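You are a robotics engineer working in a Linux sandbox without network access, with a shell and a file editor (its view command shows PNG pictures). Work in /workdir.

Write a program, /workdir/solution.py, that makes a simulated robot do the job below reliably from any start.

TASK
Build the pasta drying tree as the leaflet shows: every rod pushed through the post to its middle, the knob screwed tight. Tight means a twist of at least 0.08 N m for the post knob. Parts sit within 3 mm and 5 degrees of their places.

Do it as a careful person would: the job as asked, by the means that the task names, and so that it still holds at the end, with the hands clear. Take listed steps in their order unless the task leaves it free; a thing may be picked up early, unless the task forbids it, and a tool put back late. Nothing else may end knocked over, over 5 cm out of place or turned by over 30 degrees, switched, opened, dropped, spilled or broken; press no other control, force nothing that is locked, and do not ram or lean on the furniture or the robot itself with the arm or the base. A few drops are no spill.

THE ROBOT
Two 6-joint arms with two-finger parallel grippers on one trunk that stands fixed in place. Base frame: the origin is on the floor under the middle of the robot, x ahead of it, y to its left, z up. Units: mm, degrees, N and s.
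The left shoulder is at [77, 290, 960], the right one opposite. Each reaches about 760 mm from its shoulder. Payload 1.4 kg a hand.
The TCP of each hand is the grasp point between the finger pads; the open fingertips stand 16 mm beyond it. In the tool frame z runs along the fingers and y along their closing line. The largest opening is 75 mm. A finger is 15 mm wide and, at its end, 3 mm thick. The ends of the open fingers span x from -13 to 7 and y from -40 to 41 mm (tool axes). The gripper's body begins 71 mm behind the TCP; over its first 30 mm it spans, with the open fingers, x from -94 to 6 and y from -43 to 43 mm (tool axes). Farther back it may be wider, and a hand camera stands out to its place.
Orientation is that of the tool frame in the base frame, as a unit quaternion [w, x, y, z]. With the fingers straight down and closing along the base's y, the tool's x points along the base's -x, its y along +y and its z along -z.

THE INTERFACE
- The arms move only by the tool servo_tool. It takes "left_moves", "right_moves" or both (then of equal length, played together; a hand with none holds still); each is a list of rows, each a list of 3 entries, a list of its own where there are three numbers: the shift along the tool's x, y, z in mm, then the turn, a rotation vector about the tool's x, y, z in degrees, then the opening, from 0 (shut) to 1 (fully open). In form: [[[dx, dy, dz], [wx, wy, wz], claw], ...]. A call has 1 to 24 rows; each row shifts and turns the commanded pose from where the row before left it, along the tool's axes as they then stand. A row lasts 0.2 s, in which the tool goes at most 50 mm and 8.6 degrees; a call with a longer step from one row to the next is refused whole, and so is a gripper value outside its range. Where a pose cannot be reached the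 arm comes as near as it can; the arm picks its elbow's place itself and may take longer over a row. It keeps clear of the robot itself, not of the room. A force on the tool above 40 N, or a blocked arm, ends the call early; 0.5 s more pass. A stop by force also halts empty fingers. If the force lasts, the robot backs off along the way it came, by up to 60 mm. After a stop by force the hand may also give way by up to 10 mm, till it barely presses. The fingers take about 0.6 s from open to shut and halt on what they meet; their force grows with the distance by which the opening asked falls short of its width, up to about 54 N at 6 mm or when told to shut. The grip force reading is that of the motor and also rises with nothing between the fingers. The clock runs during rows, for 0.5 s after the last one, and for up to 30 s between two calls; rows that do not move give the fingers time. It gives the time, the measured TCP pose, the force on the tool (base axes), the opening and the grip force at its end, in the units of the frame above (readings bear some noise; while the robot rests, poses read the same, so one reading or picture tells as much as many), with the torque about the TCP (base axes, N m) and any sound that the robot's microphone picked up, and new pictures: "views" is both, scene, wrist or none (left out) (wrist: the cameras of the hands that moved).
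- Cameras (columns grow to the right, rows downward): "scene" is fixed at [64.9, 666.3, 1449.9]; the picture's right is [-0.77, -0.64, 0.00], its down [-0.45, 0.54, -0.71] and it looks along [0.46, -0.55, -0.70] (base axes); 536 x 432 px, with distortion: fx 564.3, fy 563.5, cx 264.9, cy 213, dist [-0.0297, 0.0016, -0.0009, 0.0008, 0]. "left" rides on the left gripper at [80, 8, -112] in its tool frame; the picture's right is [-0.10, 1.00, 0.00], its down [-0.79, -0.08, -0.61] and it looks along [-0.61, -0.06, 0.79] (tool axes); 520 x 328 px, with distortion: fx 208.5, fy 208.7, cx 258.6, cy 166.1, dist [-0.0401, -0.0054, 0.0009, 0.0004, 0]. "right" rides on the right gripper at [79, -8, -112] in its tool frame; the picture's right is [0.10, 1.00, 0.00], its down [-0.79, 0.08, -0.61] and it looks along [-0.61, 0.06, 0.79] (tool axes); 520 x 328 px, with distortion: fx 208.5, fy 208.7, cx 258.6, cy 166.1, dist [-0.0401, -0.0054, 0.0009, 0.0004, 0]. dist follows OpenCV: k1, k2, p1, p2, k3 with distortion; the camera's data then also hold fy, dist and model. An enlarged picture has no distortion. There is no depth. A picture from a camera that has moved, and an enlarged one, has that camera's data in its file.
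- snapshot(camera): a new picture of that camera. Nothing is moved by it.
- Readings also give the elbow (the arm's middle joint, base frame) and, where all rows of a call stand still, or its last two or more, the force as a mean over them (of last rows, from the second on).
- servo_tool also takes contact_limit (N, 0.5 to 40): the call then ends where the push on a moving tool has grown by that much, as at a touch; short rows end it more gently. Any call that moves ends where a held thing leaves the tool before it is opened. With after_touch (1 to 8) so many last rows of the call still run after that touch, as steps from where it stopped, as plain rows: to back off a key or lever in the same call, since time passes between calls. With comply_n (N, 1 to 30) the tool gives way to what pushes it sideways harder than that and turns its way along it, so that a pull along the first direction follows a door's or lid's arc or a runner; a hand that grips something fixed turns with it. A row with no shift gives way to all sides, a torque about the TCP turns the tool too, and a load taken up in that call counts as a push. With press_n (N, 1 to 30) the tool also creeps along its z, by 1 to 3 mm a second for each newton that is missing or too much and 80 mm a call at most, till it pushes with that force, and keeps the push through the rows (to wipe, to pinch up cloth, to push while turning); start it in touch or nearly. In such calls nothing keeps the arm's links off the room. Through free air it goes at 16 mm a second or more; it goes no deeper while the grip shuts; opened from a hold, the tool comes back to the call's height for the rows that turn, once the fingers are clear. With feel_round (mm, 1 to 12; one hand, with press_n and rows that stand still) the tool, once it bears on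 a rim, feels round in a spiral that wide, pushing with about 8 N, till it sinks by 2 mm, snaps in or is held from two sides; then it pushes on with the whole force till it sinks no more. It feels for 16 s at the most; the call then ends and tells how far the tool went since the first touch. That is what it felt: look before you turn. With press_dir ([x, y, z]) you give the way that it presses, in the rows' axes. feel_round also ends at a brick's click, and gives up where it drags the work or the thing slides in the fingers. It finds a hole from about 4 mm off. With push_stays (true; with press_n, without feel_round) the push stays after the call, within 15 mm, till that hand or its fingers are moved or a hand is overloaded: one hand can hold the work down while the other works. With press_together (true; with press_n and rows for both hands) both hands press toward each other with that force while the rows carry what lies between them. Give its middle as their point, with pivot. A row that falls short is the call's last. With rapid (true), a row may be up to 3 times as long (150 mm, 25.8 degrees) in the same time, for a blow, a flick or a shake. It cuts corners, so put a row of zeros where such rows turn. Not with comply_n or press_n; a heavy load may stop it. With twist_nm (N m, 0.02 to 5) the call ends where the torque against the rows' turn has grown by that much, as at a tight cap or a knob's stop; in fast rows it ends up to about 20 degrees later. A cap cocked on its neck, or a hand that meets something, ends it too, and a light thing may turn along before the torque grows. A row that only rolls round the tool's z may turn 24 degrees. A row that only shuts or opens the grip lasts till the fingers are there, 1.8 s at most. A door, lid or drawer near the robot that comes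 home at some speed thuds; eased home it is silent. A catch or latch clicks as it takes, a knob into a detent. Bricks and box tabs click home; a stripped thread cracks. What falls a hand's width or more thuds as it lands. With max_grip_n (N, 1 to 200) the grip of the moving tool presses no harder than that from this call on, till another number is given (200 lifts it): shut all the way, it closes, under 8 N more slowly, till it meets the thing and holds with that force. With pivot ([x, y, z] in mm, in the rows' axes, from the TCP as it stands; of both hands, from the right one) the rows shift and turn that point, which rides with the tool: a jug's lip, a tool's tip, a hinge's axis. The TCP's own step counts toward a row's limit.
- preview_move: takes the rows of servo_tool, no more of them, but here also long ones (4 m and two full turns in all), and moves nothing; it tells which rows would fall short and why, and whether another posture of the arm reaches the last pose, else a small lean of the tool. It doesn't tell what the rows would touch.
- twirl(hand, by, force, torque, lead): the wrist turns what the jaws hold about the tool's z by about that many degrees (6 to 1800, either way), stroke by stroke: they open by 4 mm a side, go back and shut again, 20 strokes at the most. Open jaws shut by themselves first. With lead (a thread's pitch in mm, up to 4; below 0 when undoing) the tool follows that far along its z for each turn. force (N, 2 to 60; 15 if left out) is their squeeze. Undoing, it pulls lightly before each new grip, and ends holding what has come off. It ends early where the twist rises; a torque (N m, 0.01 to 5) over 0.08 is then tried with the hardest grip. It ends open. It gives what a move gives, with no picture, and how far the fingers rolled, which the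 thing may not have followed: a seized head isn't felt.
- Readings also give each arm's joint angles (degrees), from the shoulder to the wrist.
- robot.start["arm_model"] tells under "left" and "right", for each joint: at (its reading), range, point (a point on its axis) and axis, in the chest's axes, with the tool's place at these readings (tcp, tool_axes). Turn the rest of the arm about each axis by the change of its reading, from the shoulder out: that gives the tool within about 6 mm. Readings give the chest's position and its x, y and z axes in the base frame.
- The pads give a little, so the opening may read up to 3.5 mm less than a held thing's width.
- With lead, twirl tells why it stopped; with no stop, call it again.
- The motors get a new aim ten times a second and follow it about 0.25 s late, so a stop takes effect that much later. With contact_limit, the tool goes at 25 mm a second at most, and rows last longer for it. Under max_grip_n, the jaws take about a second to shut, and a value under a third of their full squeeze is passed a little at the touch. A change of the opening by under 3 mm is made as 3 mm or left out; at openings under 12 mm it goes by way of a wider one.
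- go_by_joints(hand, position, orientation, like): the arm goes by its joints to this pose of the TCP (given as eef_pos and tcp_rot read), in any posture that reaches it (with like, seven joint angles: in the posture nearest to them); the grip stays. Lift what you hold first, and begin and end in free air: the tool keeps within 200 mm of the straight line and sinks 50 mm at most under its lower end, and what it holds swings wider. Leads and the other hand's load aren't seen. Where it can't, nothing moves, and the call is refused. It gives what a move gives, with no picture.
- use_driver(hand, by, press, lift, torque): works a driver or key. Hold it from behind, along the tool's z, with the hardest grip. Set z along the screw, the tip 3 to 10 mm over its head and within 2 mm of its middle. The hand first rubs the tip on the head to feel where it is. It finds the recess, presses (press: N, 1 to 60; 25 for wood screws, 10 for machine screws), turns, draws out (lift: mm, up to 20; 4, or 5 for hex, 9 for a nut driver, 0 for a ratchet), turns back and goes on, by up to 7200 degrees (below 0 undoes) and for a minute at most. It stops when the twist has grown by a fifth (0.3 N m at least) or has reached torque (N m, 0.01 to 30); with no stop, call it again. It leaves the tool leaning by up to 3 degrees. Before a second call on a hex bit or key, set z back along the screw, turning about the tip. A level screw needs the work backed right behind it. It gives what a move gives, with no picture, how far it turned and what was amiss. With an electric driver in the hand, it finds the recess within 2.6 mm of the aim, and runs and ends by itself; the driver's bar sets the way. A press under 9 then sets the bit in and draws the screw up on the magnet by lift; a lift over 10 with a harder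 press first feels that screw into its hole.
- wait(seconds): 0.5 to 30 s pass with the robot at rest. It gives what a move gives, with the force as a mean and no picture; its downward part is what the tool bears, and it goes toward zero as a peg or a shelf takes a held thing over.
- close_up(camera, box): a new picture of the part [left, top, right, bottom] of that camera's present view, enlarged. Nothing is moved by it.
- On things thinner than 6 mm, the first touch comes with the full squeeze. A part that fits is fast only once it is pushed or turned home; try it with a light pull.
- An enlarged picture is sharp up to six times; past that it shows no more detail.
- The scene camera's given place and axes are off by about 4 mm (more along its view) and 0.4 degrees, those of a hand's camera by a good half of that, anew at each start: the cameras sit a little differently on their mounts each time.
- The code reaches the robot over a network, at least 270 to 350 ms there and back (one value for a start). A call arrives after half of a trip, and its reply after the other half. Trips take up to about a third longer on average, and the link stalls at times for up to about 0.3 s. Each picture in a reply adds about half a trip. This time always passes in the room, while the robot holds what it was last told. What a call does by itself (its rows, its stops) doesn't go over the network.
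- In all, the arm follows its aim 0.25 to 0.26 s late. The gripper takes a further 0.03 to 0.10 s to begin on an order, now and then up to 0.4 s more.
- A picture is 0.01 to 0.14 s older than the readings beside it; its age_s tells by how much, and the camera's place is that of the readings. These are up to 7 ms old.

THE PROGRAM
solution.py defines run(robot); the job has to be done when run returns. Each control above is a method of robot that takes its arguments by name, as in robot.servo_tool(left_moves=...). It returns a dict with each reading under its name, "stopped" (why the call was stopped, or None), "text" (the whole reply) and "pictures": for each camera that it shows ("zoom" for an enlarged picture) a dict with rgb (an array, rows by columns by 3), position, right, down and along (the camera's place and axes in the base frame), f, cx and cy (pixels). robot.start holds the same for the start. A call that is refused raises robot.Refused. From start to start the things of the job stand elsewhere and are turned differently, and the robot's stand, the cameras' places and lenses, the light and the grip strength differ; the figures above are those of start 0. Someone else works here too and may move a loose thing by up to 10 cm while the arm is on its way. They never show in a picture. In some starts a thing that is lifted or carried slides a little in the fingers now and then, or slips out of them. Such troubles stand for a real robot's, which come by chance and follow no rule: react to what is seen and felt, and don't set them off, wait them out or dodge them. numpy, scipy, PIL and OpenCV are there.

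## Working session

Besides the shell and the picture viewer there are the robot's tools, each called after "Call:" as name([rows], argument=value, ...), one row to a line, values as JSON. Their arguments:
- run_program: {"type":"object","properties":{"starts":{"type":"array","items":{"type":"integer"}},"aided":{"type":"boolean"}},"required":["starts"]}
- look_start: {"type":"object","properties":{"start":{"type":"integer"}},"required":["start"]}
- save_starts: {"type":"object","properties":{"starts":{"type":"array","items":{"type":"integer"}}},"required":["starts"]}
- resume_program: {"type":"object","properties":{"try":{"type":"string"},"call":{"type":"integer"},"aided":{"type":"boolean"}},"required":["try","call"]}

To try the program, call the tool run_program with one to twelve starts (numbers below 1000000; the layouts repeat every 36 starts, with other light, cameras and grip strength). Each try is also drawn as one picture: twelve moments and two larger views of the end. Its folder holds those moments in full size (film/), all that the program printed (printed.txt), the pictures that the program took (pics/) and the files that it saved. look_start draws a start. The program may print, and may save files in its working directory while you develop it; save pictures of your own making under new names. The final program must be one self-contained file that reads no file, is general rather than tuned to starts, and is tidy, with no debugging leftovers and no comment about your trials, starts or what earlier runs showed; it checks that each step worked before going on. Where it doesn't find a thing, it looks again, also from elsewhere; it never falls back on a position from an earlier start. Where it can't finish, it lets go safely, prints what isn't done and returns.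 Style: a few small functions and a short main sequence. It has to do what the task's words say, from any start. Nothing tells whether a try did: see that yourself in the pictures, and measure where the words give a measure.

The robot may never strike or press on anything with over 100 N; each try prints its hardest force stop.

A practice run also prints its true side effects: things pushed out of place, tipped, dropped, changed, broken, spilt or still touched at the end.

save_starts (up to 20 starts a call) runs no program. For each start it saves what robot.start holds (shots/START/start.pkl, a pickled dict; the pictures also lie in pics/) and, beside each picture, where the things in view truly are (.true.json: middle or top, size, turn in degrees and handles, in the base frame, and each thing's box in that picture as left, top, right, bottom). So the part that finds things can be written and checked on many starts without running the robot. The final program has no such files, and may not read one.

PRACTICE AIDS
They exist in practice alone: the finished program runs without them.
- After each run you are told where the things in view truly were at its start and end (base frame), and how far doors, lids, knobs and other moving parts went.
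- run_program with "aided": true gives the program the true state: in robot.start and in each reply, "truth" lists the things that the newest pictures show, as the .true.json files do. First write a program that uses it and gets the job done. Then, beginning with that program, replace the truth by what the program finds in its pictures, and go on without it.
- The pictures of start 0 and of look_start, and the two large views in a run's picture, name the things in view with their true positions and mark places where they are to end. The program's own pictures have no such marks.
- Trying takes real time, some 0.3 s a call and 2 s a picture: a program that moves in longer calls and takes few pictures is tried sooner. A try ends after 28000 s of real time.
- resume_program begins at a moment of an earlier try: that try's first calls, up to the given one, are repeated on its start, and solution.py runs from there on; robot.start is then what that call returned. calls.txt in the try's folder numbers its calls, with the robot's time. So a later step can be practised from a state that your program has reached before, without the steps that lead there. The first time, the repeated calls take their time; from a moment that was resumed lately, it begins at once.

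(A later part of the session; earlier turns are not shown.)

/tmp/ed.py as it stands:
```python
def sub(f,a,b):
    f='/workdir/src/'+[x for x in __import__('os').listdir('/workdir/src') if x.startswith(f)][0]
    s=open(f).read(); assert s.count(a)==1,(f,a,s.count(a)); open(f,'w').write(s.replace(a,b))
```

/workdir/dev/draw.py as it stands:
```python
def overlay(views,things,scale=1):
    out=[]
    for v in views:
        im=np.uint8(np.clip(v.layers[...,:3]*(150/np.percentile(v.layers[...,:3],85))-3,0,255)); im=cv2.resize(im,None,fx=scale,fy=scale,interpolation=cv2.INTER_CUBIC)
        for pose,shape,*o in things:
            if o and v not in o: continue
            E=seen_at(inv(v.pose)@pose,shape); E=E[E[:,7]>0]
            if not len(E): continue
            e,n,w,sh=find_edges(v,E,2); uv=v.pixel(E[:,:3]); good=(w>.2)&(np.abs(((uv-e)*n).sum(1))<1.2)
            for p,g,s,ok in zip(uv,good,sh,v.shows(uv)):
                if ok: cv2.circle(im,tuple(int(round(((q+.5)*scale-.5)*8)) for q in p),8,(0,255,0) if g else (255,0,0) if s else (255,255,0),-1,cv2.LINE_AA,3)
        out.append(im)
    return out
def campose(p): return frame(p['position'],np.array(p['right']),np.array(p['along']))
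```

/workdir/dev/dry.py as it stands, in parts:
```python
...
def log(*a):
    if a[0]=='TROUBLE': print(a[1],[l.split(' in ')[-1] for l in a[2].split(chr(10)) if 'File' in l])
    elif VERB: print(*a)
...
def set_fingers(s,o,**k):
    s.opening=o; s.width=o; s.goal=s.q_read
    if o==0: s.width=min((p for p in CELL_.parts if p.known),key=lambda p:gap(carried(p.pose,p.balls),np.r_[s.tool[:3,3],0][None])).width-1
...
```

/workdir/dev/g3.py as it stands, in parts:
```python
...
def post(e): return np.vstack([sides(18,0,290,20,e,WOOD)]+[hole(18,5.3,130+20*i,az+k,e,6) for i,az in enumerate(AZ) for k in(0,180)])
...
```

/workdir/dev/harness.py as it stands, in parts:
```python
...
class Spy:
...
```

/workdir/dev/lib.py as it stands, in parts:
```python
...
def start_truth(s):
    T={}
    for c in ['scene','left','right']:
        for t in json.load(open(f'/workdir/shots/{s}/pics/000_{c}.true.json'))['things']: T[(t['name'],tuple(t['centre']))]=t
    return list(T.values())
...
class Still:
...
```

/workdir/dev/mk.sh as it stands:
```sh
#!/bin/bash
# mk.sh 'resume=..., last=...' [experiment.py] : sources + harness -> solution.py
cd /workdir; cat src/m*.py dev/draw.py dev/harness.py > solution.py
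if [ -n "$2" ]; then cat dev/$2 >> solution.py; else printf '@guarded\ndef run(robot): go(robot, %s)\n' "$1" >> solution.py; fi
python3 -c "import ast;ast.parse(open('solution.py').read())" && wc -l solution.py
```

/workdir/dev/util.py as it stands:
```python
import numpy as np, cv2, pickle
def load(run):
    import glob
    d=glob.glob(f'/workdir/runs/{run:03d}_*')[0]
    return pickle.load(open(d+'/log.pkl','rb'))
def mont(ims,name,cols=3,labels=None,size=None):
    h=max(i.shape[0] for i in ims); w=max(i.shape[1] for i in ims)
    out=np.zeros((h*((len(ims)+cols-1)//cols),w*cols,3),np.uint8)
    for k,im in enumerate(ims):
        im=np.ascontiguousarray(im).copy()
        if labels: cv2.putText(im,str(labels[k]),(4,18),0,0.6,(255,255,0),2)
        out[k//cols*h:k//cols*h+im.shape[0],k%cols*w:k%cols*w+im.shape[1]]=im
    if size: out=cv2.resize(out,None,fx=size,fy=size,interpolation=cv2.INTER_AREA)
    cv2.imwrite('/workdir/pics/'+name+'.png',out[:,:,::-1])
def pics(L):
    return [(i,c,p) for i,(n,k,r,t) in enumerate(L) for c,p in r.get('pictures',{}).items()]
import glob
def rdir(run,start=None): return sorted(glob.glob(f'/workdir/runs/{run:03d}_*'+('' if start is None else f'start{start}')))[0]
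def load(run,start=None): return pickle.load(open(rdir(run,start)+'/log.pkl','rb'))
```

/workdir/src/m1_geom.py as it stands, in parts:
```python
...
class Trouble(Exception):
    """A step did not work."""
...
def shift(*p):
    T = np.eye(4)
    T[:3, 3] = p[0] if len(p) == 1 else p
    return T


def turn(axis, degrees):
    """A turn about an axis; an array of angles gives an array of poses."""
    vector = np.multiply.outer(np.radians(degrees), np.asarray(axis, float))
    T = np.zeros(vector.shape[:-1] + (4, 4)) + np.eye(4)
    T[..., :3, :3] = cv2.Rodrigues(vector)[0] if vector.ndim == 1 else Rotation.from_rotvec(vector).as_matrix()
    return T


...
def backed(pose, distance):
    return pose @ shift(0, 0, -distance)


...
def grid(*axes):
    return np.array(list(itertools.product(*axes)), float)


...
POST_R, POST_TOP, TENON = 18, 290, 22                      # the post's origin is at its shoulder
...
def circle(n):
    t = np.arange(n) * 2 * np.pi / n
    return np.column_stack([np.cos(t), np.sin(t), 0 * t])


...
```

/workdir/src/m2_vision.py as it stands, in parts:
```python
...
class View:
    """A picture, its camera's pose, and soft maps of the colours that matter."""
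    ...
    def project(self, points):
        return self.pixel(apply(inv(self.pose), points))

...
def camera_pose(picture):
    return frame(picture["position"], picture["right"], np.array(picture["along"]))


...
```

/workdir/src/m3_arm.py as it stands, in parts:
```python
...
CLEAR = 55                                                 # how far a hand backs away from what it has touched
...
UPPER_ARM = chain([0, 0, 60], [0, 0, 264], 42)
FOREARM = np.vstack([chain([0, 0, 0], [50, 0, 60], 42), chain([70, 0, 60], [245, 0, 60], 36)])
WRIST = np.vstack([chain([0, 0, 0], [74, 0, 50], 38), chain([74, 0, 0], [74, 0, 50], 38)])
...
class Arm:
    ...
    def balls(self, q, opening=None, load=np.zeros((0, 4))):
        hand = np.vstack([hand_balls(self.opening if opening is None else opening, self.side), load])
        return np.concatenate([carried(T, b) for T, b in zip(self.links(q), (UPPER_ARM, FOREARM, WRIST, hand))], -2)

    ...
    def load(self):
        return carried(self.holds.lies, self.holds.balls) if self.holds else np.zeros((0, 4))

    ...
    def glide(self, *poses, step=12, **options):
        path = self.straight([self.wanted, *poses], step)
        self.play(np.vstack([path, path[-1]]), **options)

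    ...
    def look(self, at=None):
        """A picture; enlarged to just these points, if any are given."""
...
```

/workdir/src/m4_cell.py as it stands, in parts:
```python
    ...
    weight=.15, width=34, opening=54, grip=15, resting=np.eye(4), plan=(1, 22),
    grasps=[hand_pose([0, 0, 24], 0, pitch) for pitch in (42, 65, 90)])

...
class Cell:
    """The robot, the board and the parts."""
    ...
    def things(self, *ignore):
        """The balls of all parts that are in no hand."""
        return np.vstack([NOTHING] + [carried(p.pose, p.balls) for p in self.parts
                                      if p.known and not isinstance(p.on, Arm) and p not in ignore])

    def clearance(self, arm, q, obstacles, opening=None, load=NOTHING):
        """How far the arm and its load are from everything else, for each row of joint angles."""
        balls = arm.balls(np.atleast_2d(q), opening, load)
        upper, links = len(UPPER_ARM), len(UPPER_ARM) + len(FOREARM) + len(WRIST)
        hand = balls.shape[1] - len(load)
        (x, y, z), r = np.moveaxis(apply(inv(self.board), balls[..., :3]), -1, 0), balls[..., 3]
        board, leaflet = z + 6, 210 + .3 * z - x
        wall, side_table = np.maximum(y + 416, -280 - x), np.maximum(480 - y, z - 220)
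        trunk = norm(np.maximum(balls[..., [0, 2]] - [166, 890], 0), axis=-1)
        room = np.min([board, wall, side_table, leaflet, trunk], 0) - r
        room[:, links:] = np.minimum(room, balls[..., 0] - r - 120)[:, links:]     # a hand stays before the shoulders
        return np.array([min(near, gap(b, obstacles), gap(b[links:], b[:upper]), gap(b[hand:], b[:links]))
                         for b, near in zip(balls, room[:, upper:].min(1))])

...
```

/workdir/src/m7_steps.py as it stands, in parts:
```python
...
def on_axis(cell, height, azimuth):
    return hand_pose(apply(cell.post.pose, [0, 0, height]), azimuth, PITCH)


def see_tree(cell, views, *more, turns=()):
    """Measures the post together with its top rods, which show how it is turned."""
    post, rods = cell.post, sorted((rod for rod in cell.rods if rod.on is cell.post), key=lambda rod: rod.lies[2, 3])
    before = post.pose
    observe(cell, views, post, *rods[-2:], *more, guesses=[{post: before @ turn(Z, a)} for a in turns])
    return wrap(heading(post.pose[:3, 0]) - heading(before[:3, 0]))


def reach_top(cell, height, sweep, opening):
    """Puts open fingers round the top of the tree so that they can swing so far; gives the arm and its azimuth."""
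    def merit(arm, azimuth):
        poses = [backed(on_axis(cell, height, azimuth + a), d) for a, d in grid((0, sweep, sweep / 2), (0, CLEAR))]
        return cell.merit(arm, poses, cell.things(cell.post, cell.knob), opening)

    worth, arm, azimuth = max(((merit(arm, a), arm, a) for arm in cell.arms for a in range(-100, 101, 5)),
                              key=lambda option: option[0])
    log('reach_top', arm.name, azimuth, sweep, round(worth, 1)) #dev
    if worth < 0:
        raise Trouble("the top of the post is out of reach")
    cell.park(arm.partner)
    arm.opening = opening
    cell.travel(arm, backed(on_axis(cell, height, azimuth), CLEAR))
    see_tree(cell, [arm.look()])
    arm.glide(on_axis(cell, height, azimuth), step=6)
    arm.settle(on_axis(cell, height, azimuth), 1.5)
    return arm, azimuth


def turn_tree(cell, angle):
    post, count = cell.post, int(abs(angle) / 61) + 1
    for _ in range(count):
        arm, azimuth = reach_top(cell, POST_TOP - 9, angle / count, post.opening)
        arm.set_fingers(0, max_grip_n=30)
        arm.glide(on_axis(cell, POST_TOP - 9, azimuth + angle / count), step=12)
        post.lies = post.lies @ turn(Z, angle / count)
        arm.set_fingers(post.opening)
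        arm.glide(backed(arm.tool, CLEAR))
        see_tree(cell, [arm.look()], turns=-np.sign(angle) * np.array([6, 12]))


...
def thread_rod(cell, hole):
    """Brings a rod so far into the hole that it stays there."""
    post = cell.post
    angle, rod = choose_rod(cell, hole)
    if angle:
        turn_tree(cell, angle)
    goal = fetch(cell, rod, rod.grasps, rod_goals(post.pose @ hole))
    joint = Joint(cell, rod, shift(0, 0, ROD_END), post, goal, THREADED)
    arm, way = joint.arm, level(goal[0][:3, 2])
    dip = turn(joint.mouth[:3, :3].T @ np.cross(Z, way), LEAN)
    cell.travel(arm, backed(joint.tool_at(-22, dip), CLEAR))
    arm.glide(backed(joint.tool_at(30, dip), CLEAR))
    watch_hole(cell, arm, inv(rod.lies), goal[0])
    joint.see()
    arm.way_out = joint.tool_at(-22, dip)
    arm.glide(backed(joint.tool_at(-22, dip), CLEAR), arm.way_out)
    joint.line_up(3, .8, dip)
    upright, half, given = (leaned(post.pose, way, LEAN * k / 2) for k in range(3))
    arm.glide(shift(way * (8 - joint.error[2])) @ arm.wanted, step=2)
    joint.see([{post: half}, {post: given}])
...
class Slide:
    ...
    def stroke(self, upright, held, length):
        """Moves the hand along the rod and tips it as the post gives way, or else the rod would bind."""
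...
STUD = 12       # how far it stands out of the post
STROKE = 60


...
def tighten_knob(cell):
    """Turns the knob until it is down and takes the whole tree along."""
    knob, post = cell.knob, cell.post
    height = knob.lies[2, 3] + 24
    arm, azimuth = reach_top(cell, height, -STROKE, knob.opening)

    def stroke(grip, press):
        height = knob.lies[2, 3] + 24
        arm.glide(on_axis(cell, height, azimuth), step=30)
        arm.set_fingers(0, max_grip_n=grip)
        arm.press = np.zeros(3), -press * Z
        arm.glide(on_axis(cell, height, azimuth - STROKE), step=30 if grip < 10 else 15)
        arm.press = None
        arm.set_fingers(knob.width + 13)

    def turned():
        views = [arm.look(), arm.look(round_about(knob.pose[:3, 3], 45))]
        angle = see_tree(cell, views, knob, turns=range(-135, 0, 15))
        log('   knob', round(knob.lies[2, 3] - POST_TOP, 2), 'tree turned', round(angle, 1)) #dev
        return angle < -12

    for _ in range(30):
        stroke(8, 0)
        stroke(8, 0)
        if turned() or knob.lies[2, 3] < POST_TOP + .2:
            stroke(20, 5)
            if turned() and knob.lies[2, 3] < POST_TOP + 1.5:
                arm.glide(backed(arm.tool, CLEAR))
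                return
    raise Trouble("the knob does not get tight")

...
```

```bash
cd /workdir; cat dev/e20.py dev/h5.py; cat dev/lib.py | head -70; ls shots | tr '\n' ' '; ls runs | tail -5
```

```text
@guarded
def run(robot):
    cell = fresh(robot); rng = np.random.default_rng(1); out = []
    for arm in cell.arms:
        cell.board = shift(400, 0, BOARD_Z); cell.park(arm.partner)
    arm = cell.left; cell.park(arm)

    cell.travel(arm, hand_pose([400, 200, 950], 0, 70))
    while len(out) < 420:
        x, y, z, az, pitch, roll = rng.uniform((400, -200, 790, -110, -10, -110), (430, 330, 1150, 100, 100, 110))
        way = unit(np.array([-1, rng.uniform(-.8, .3), 0]))
        poses = [hand_pose(np.array([x, y, z]) + 14 * k * way, az, pitch, roll) for k in range(21)]
        q = list(itertools.takewhile(lambda q: arm.slack(q) > 1, map(arm.ik, poses)))
        if len(q) < 8: continue
        q = list(np.linspace(arm.q, q[0], 4)[1:-1]) + q
        T = [arm.aim] + [arm.fk(a) for a in q]
        rows = [[v[:3].tolist(), v[3:].tolist(), 1] for v in (untwist(inv(a) @ b) for a, b in zip(T, T[1:]))]
        try: r = robot.preview_move(left_moves=rows)
        except robot.Refused as e: log(e); continue
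        out.append((np.array(q), r['text']))
    pickle.dump(out, open('body.pkl', 'wb'))
exec(open('/workdir/dev/lib.py').read())
H,OK=pickle.load(open('/tmp/body.pkl','rb'))
st=pickle.load(open('/workdir/shots/0/start.pkl','rb')); cell=Cell(Spy(Still(st))); a=cell.left; up=len(UPPER_ARM); links=up+len(FOREARM)+len(WRIST)
cell.board=shift(400,0,600)
H=[h for h in H if h[0][0]<95]
RUN=[]
for key in [(30,15),(30,16),(31,15),(31,7)]:
    for r in records(*key):
        if r[0]=='call' and "left hand out of reach" in r[4].get('text','') and "robot's body" in r[4]['text'] and r[1]<424: a.take_reading(r[4]); RUN.append(a.q)
BH=a.balls(np.array([h[0] for h in H]))[:,up:]; BO=a.balls(np.array(OK))[:,up:]; BR=a.balls(np.array(RUN))[:,up:]
def dist(B,p):
    d=np.maximum(np.stack([B[...,0]-p[0],B[...,2]-p[1]],-1),0); return norm(d,axis=-1)-B[...,3]
for p in ([150,880],[160,880],[160,920],[150,960],[160,960]):
    dh=dist(BH,p).min(1); do=dist(BO,p).min(1)
    print(p,np.percentile(dh,[10,50,75,90,95]),[(np.mean(dh<m).round(2),np.mean(do<m).round(3)) for m in (0,10,20)],dist(BR,p).min(1))
p=[160,920]; dr=dist(BR,p)
for q,B,d in zip(RUN,BR,dr): k=d.argmin(); print(q,k+up-links,B[k],a.fk(q)[:3,3])
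dh=dist(BH,p)
for i in np.argsort(-dh.min(1))[:14]:
    k=dh[i].argmin(); print(H[i][0],H[i][1],'d',dh[i,k].round(),k+up-links,BH[i,k],cell.clearance(a,H[i][0],NOTHING))
import glob,pickle,json,os,sys; sys.path.insert(0,'/workdir/dev')
from util import *
for f in sorted(glob.glob('/workdir/src/m*.py'))+['/workdir/dev/draw.py','/workdir/dev/harness.py']: exec(compile(open(f).read(),f,'exec'))
def log(*a): print('[%d]'%SPY.n,*a)
def record(*a): pass
def start_truth(s):
    T={}
    for c in ['scene','left','right']:
        for t in json.load(open(f'/workdir/shots/{s}/pics/000_{c}.true.json'))['things']: T[(t['name'],tuple(t['centre']))]=t
    return list(T.values())
def true_board(s):
    T=start_truth(s); b=[t for t in T if t['name']=='dowel board'][0]
    ys=np.array([t['centre'][:2] for t in T if t['name']=='drying rod']); return shift(*b['centre'][:2],752)@turn(Z,-np.degrees(np.polyfit(ys[:,1],ys[:,0],1)[0]))
class Still:
    Refused=type('Refused',(Exception,),{})
    def __init__(s,start): s.start=start
def records(run,start=None):
    f=open(rdir(run,start)+'/rec.pkl','rb'); out=[]
    while True:
        try: out.append(pickle.load(f))
        except EOFError: return out
class Tape:
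    """offline access to the observations of a run"""
    def __init__(s,run,start=None):
        s.dir=rdir(run,start); R=records(run,start); s.calls={r[1]:r[2:] for r in R if r[0]=='call'}
        s.obs={r[1]:r[2:] for r in R if r[0]=='observe'}
        s.files=sorted((f for f in glob.glob(s.dir+'/pics/*.png') if not os.path.basename(f).startswith('000_')),key=lambda f:int(os.path.basename(f).split('_')[0]))
        os.makedirs('/tmp/off',exist_ok=True); os.chdir('/tmp/off')
        s.cell=Cell(Spy(Still([r for r in R if r[0]=='start'][0][1])))
    def picture(s,i):
        p=json.load(open(s.files[i][:-3]+'json')); p['rgb']=cv2.imread(s.files[i])[:,:,::-1].copy(); return p
    def at(s,n):
        state,V,parts,guesses,SPY.truth=s.obs[n]; SPY.n=n; c=s.cell; unsnap(c,copy.deepcopy(state)); views=[]
        for i,name,pose,q,zoom in V:
            a=getattr(c,name); p=s.picture(i)
            if zoom<1.01: p.update(fy=a.wide.focal[1],dist=a.wide.dist)
            v=View(p,pose,a.balance,zoom); v.arm,v.q_read,v.index=a,q,i; views.append(v)
        return c,views,[every(c)[k] for k in parts],[{every(c)[k]:T for k,T in g.items()} for g in guesses]
def snapshots(t,ck,first=0,last=10**6):
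    """wide views of a Tape between two calls, posed by the calibration in a checkpoint"""
    n,_,state,_=pickle.load(open(t.dir+'/ck_%s.pkl'%ck,'rb')); c=t.cell; unsnap(c,state); views=[]; i=0; reply=None; SPY.n=n
    for k in sorted(t.calls):
        name,args,r=t.calls[k]
        if 'left_eef_pos' in r: reply=r
        if name in('snapshot','close_up'):
            if name=='snapshot' and first<=k<=last and args['camera']!='scene':
                a=getattr(c,args['camera']); a.take_reading(reply); p=t.picture(i); p.update(fy=a.wide.focal[1],dist=a.wide.dist)
                v=View(p,a.camera_at(a.q_read),a.balance,1); v.arm,v.q_read,v.index=a,a.q_read,i; views.append(v)
            i+=1
    return c,views
0 1 10 11 12 13 14 15 16 17 18 19 2 3 4 5 6 7 8 9 031_start15
031_start3
031_start7
032_start0
033_start0
```

View /workdir/pics/a.png

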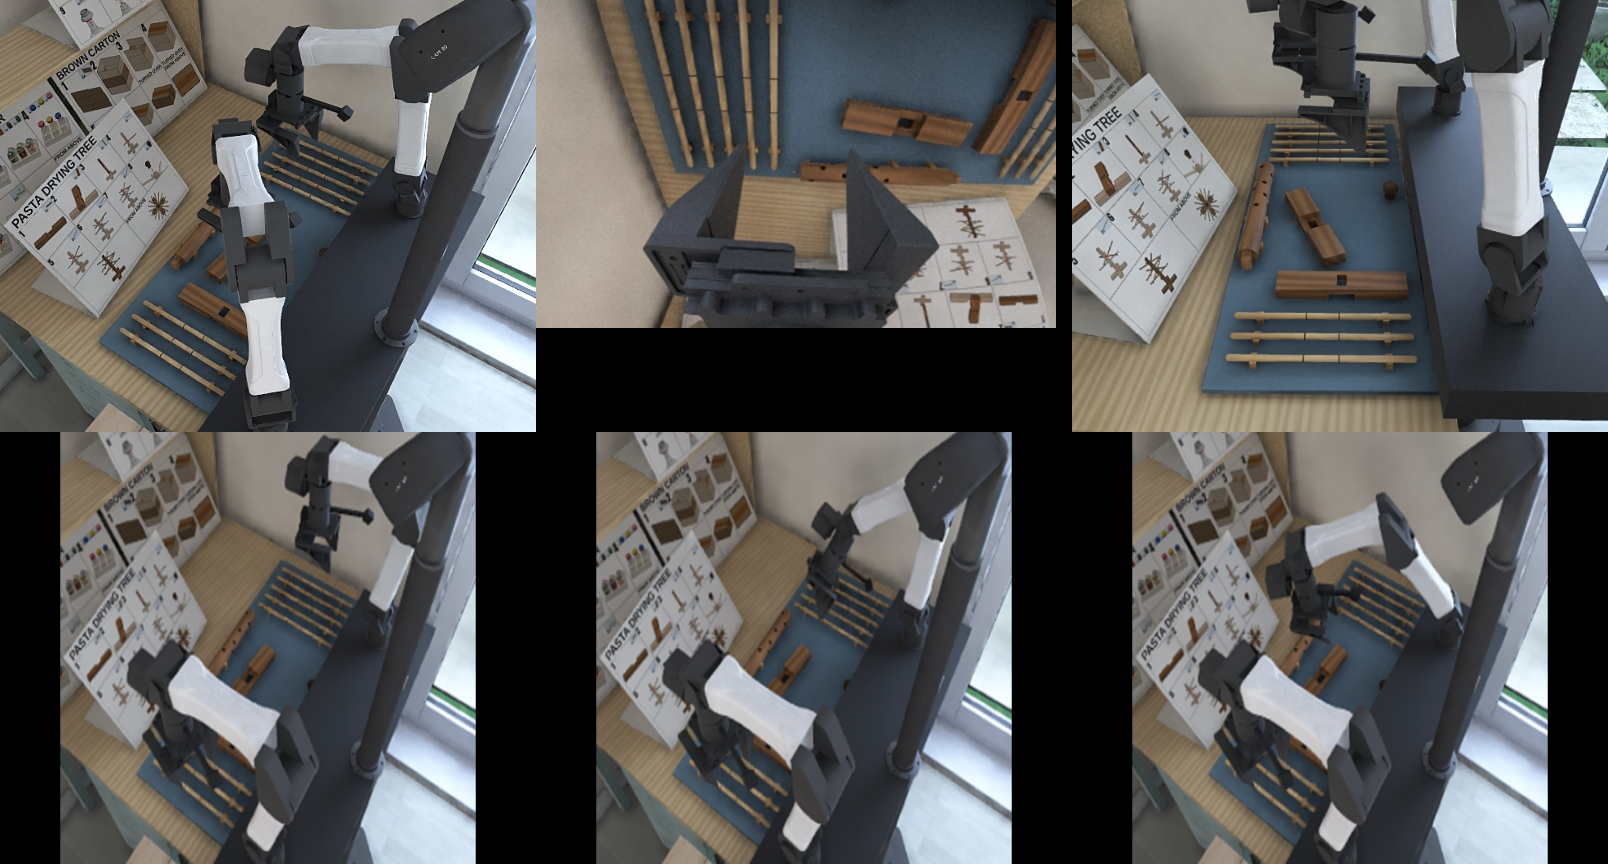

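```bash
cd /workdir; cat > dev/h8.py <<'E'
exec(open('/workdir/dev/lib.py').read())
ims=[]
for s in (19,16,7,1):
    st=pickle.load(open(f'/workdir/shots/{s}/start.pkl','rb')); p=st['pictures']['scene']
    v=View(p,camera_pose(p),np.ones(3)); im=cv2.resize(p['rgb'],None,fx=1.5,fy=1.5)[:,:,::-1].copy()
    im=np.uint8(255*(im/255.)**.7)
    for x,z,c in ((160,893,(0,0,255)),(160,853,(0,255,0))):
        uv=v.project(np.array([[x,y,z] for y in range(-400,401,25)],float))*1.5
        for u in uv: cv2.circle(im,(int(u[0]),int(u[1])),1,c,-1)
    ims.append(im); print(s,p['position'])
cv2.imwrite('/workdir/pics/a.png',np.vstack([np.hstack(ims[:2]),np.hstack(ims[2:])]))
for s in range(20):
    T={t['name']:t for t in start_truth(s)}; print(s,[np.array(T[n]['centre'],int).tolist() if n in T else None for n in ('post knob','lower foot','cross foot')])
E
python3 dev/h8.py
```

```text
19 [ 289.   772.6 1389.4]
16 [-105.4  580.4 1877.4]
7 [-210.4  835.5 2154.1]
1 [-255.   695.9 1808.6]
0 [[397, -80, 771], [411, 28, 764], [450, 241, 764]]
1 [[304, -117, 771], [264, 90, 764], [307, 219, 764]]
2 [[451, -106, 771], [357, 51, 764], [362, 211, 764]]
3 [[550, -81, 771], [467, 57, 764], [491, 278, 764]]
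4 [[301, -122, 759], [532, -47, 764], [458, 103, 764]]
5 [[288, -158, 771], [377, 68, 764], [387, 173, 764]]
6 [[444, -119, 771], [339, 22, 764], [358, 216, 764]]
7 [[420, -145, 771], [343, -114, 764], [343, 91, 764]]
8 [[526, -68, 771], [442, 53, 764], [479, 181, 764]]
9 [[315, -118, 771], [426, -57, 764], [400, 125, 764]]
10 [[266, -43, 771], [300, 63, 764], [341, 245, 764]]
11 [[462, -143, 771], [402, -24, 764], [329, 80, 764]]
12 [[396, -136, 771], [366, 8, 764], [352, 193, 764]]
13 [[545, -46, 771], [363, 0, 764], [445, 174, 764]]
14 [[441, -73, 771], [313, 42, 764], [349, 233, 764]]
15 [[363, -79, 771], [481, -51, 764], [551, 428, 760]]
16 [[179, -132, 771], [361, -51, 764], [293, 124, 764]]
17 [[422, -203, 771], [432, 64, 764], [312, 38, 764]]
18 [[558, -88, 771], [391, -27, 764], [444, 210, 764]]
19 [[196, -100, 771], [353, 13, 764], [295, 174, 764]]
```

View /workdir/pics/a.png

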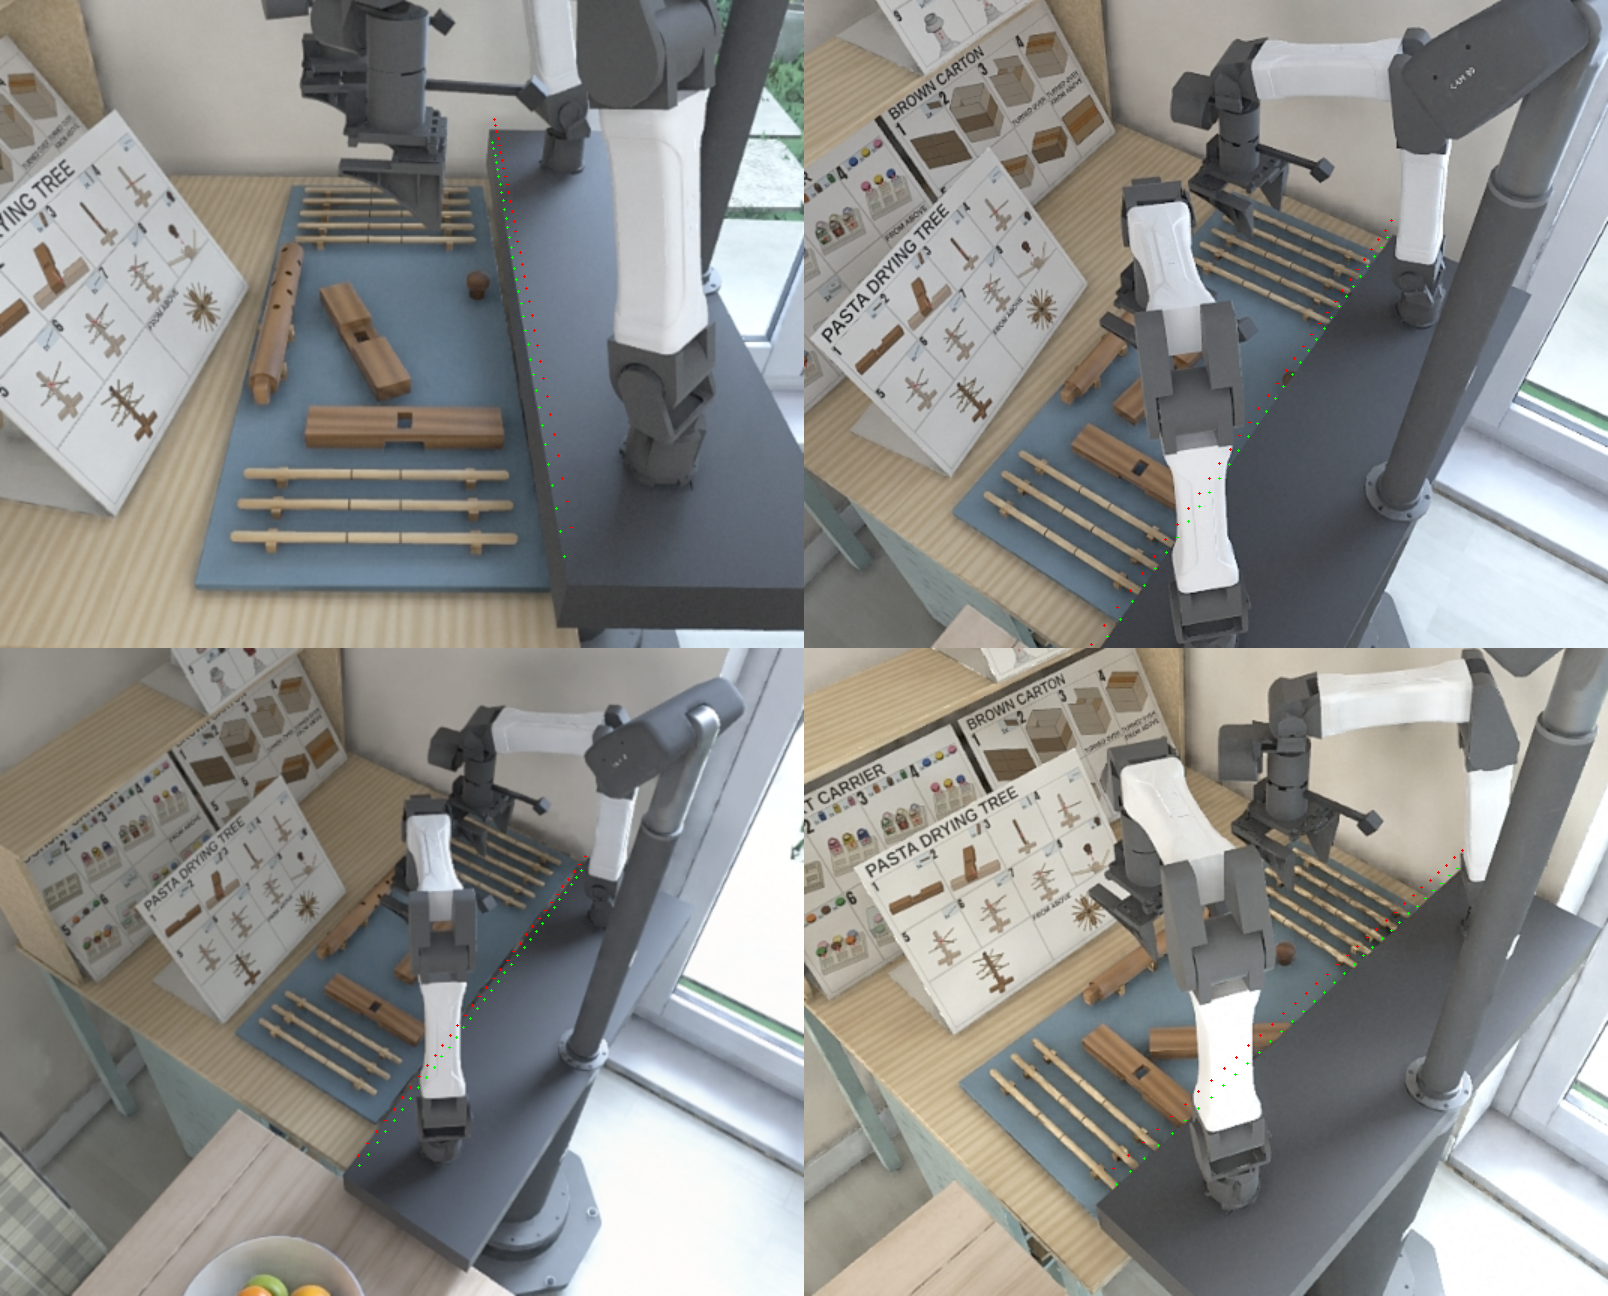

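```bash
cd /workdir; cat > dev/h9.py <<'E'
exec(open('/workdir/dev/lib.py').read())
H,OK=pickle.load(open('/tmp/body.pkl','rb'))
st=pickle.load(open('/workdir/shots/0/start.pkl','rb')); cell=Cell(Spy(Still(st))); a=cell.left; up=len(UPPER_ARM); links=up+len(FOREARM)+len(WRIST)
cell.board=shift(400,0,600)
H=[h for h in H if h[0][0]<95]
BH=a.balls(np.array([h[0] for h in H]))[:,up:]; BO=a.balls(np.array(OK))[:,up:]
print(len(H),len(OK),H[0][1])
def dist(B,p):
    d=np.maximum(np.stack([B[...,0]-p[0],np.maximum(B[...,2]-p[1],p[2]-B[...,2])],-1),0); return norm(d,axis=-1)-B[...,3]
for p in ([166,890,0],[162,853,810],[162,870,810],[162,853,0],[162,860,800]):
    dh=dist(BH,p).min(1); do=dist(BO,p).min(1)
    near=dh<30
    print(p,near.sum(),np.percentile(dh[near],[0,10,50,75,90,95]),'ok',np.percentile(do,[0,.1,.5,1,2,5]))
p=[162,853,810]; dh=dist(BH,p)
for i in np.argsort(dh.min(1))[::8]:
    k=dh[i].argmin(); print(H[i][1],'d',dh[i,k].round(),k+up-links,BH[i,k])
E
python3 dev/h9.py
```

```text
141 7140 17.0
[166, 890, 0] 133 [-33.4 -22.  -13.   -8.   -3.7   5.5] ok [-33.4 -22.  -22.  -22.  -14.   -3. ]
[162, 853, 810] 128 [-21.8 -11.6  -2.1   2.6  10.   16.4] ok [-7.9 -4.3  1.4  4.   9.  20.2]
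[162, 870, 810] 129 [-22.  -17.7  -7.4  -2.8   1.6   8.1] ok [-19.8 -15.6 -12.8  -8.4  -3.4  10.7]
[162, 853, 0] 128 [-21.8 -13.1  -2.2   2.4  10.   16.4] ok [-7.9 -5.4  1.4  3.9  9.  20.2]
[162, 860, 800] 129 [-21.8 -13.6  -4.    0.3   5.6  15.1] ok [-9.8 -6.5 -3.9 -1.9  4.3 16.4]
17.0 d -22.0 10 [162.2  31.3 824.3  22. ]
11.0 d -15.0 10 [169.3 -41.9 814.3  22. ]
8.0 d -10.0 10 [ 167.3 -232.6  864.1   22. ]
8.0 d -8.0 44 [161.4 -94.3 848.4   8.2]
11.0 d -7.0 10 [164.1  51.3 867.7  22. ]
11.0 d -6.0 18 [ 165.1 -132.   851.8    8.8]
13.0 d -4.0 52 [ 169.7 -117.4  857.1   13. ]
12.0 d -3.0 10 [173.6 116.6 868.   22. ]
15.0 d -2.0 42 [155.2 196.  858.    7. ]
7.0 d -1.0 15 [168.1 181.7 852.5   7. ]
8.0 d 0.0 49 [ 173.7 -125.4  852.7   11.2]
5.0 d 2.0 15 [170.6  42.4 853.3   7. ]
10.0 d 3.0 52 [172.2  -1.7 865.4  13. ]
5.0 d 5.0 52 [180.2 125.6 854.5  13. ]
3.0 d 10.0 -7 [206.6  16.7 869.9  38. ]
15.0 d 14.0 42 [150.8 213.  874.2   7. ]
11.0 d 37.0 15 [122.5 236.9 896.9   7. ]
14.0 d 80.0 42 [191.8 142.6 935.3   7. ]
```

```bash
cd /workdir; cat > /tmp/p.py <<'E'
exec(open('dev/ed.py').read())
sub('m4',"""        trunk = norm(np.maximum(balls[..., [0, 2]] - [166, 890], 0), axis=-1)
""","""        trunk = np.hypot(np.maximum(balls[..., 0] - 166, 0), np.maximum(np.abs(balls[..., 2] - 832) - 26, 0))
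""")
sub('m4',"for pitch in (42, 65, 90)","for pitch in (42, 65, 90, 115)")
sub('m7','''def reach_top(cell, height, sweep, opening):
    """Puts open fingers round the top of the tree so that they can swing so far; gives the arm and its azimuth."""
    def merit(arm, azimuth):
        poses = [backed(on_axis(cell, height, azimuth + a), d) for a, d in grid((0, sweep, sweep / 2), (0, CLEAR))]
        return cell.merit(arm, poses, cell.things(cell.post, cell.knob), opening)

    worth, arm, azimuth = max(((merit(arm, a), arm, a) for arm in cell.arms for a in range(-100, 101, 5)),
                              key=lambda option: option[0])
    log('reach_top', arm.name, azimuth, sweep, round(worth, 1)) #dev
    if worth < 0:
        raise Trouble("the top of the post is out of reach")
''','''def reach_top(cell, height, sweeps, opening):
    """Puts open fingers round the top of the tree; gives the arm, its azimuth and how far it can swing from there."""
    def merit(arm, azimuth, sweep):
        poses = [backed(on_axis(cell, height, azimuth + a), d) for a, d in grid((0, sweep, sweep / 2), (0, CLEAR))]
        return cell.merit(arm, poses, cell.things(cell.post, cell.knob), opening)

    options = [(merit(*option), *option) for option in itertools.product(cell.arms, range(-100, 101, 5), sweeps)]
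    worth, arm, azimuth, sweep = max(options, key=lambda option: (min(option[0], 6), abs(option[3]), option[0]))
    log('reach_top', arm.name, azimuth, sweep, round(worth, 1)) #dev
    if worth < 0:
        raise Trouble("the top of the post is out of reach")
''')
sub('m7',"    return arm, azimuth\n","    return arm, azimuth, sweep\n")
sub('m7','''    post, count = cell.post, int(abs(angle) / 61) + 1
    for _ in range(count):
        arm, azimuth = reach_top(cell, POST_TOP - 9, angle / count, post.opening)
        arm.set_fingers(0, max_grip_n=30)
        arm.glide(on_axis(cell, POST_TOP - 9, azimuth + angle / count), step=12)
        post.lies = post.lies @ turn(Z, angle / count)
        arm.set_fingers(post.opening)
        arm.glide(backed(arm.tool, CLEAR))
        see_tree(cell, [arm.look()], turns=-np.sign(angle) * np.array([6, 12]))
''','''    post = cell.post
    while abs(angle) > 1:
        arm, azimuth, sweep = reach_top(cell, POST_TOP - 9, [angle, angle / 2, angle / 3], post.opening)
        arm.set_fingers(0, max_grip_n=30)
        arm.glide(on_axis(cell, POST_TOP - 9, azimuth + sweep), step=12)
        post.lies, angle = post.lies @ turn(Z, sweep), angle - sweep
        arm.set_fingers(post.opening)
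        arm.glide(backed(arm.tool, CLEAR))
        see_tree(cell, [arm.look()], turns=-np.sign(sweep) * np.array([6, 12]))
''')
sub('m7',"STROKE = 60\n","")
sub('m7',"    arm, azimuth = reach_top(cell, height, -STROKE, knob.opening)\n","    arm, azimuth, sweep = reach_top(cell, height, (-75, -60, -45, -30), knob.opening)\n")
sub('m7',"azimuth - STROKE","azimuth + sweep")
sub('m7',"turns=range(-135, 0, 15))","turns=range(2 * sweep - 15, 0, 15))")
sub('m7',"    for _ in range(30):\n        stroke(8, 0)","    for _ in range(1800 // -sweep):\n        stroke(8, 0)")
E
python3 /tmp/p.py; cat dev/ed.py; (python3 dev/dry.py 16 > /tmp/d16.txt 2>&1 &) ; python3 dev/dry.py -v 19 2>&1 | grep -v "joint\|offset\|by read\|fingers\|choose\|seated" | tail -50; sleep 15; cat /tmp/d16.txt
```

```text
def sub(f,a,b):
    f='/workdir/src/'+[x for x in __import__('os').listdir('/workdir/src') if x.startswith(f)][0]
    s=open(f).read(); assert s.count(a)==1,(f,a,s.count(a)); open(f,'w').write(s.replace(a,b))
site [323.   0. 764.   0.   0.  72.] 18.71574222265495
== lay the lower foot
fetch lower foot right 29.7 [  45.     0.     9.  -173.9    0.    46.6]
== mount the cross foot
fetch cross foot left 26.2 [ 45.   0.   9.   0. 165.   0.]
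== stand the post
fetch post left 18.7 [  7.1   2.9  70.3 132.6  25.8 -98.1]
== fit rod 1
reach_top left -45 -24 32.5
fetch rod left 22.7 [ -7.    0.   80.  127.3   0.  127.3]
== fit rod 2
fetch rod right 23.0 [ -7.    0.   80.  127.3   0.  127.3]
== fit rod 3
reach_top left -70 42 32.5
fetch rod right 23.0 [ -7.    0.   80.  127.3   0.  127.3]
== fit rod 4
fetch rod left 23.0 [ -7.    0.   80.  127.3   0.  127.3]
== fit rod 5
fetch rod right 17.4 [ -6.8   0.   78.2 109.6   0.  142.8]
== fit rod 6
reach_top left -70 12 32.5
fetch rod left 23.1 [ -7.    0.   80.  127.3   0.  127.3]
== fit rod 7
reach_top left -45 -24 32.5
fetch rod right 23.0 [ -7.    0.   80.  127.3   0.  127.3]
== fit rod 8
reach_top right 20 72 17.2
fetch rod right 21.5 [ -6.8   0.   78.2 109.6   0.  142.8]
== screw the knob tight
fetch knob right -17.1 [  0.   0.  24.   0. 132.   0.]
aside from [ 196. -100.  752.] [('left', 22), ('right', 22)]
  to [ 400.  -182.6  752. ]
fetch knob right 23.8 [  0.   0.  24.   0. 132.   0.]
reach_top left -15 -75 7.7
   knob 0.0 tree turned -30.0
   knob 0.0 tree turned -30.0
19 [328. -30.] [323.   0.  72.] 59 s -24 42 12 -24 72 | knob | r29 l26 l19 l28 r32 r32 l32 r17 l32 r32 r30 r22 | 294/18 221/10 174/7 205/0 190/7 191/4 237/1 234/0 188/3 204/1 217/4 |
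```

```bash
cd /workdir; cat /tmp/d16.txt; dev/mk.sh ''; cp -r src /tmp/src_dry; (python3 dev/dry.py 0 1 2 3 4 5 6 7 8 9 10 11 12 13 14 15 17 18 > /tmp/dA.txt 2>&1 &)
```

```text
the knob cannot be moved
the knob cannot be moved []
the knob cannot be moved
the knob cannot be moved []
the knob cannot be moved
the knob cannot be moved []
the knob cannot be moved
the knob cannot be moved []
the knob cannot be moved
the knob cannot be moved []
the knob cannot be moved
the knob cannot be moved []
the knob cannot be moved
the knob cannot be moved []
the knob cannot be moved
the knob cannot be moved []
FAILED screw the knob tight
16 [326. -81.] [321.   0.  36.] 76 s 6 -36 12 48 -72 | knob knob knob knob knob knob knob knob | r29 l26 l10 l23 r28 l25 r32 l32 r27 r30 r26 | 288/10 169/28 132/13 190/5 155/2 190/1 197/3 210/2 182/3 173/7 |
2043 solution.py
```

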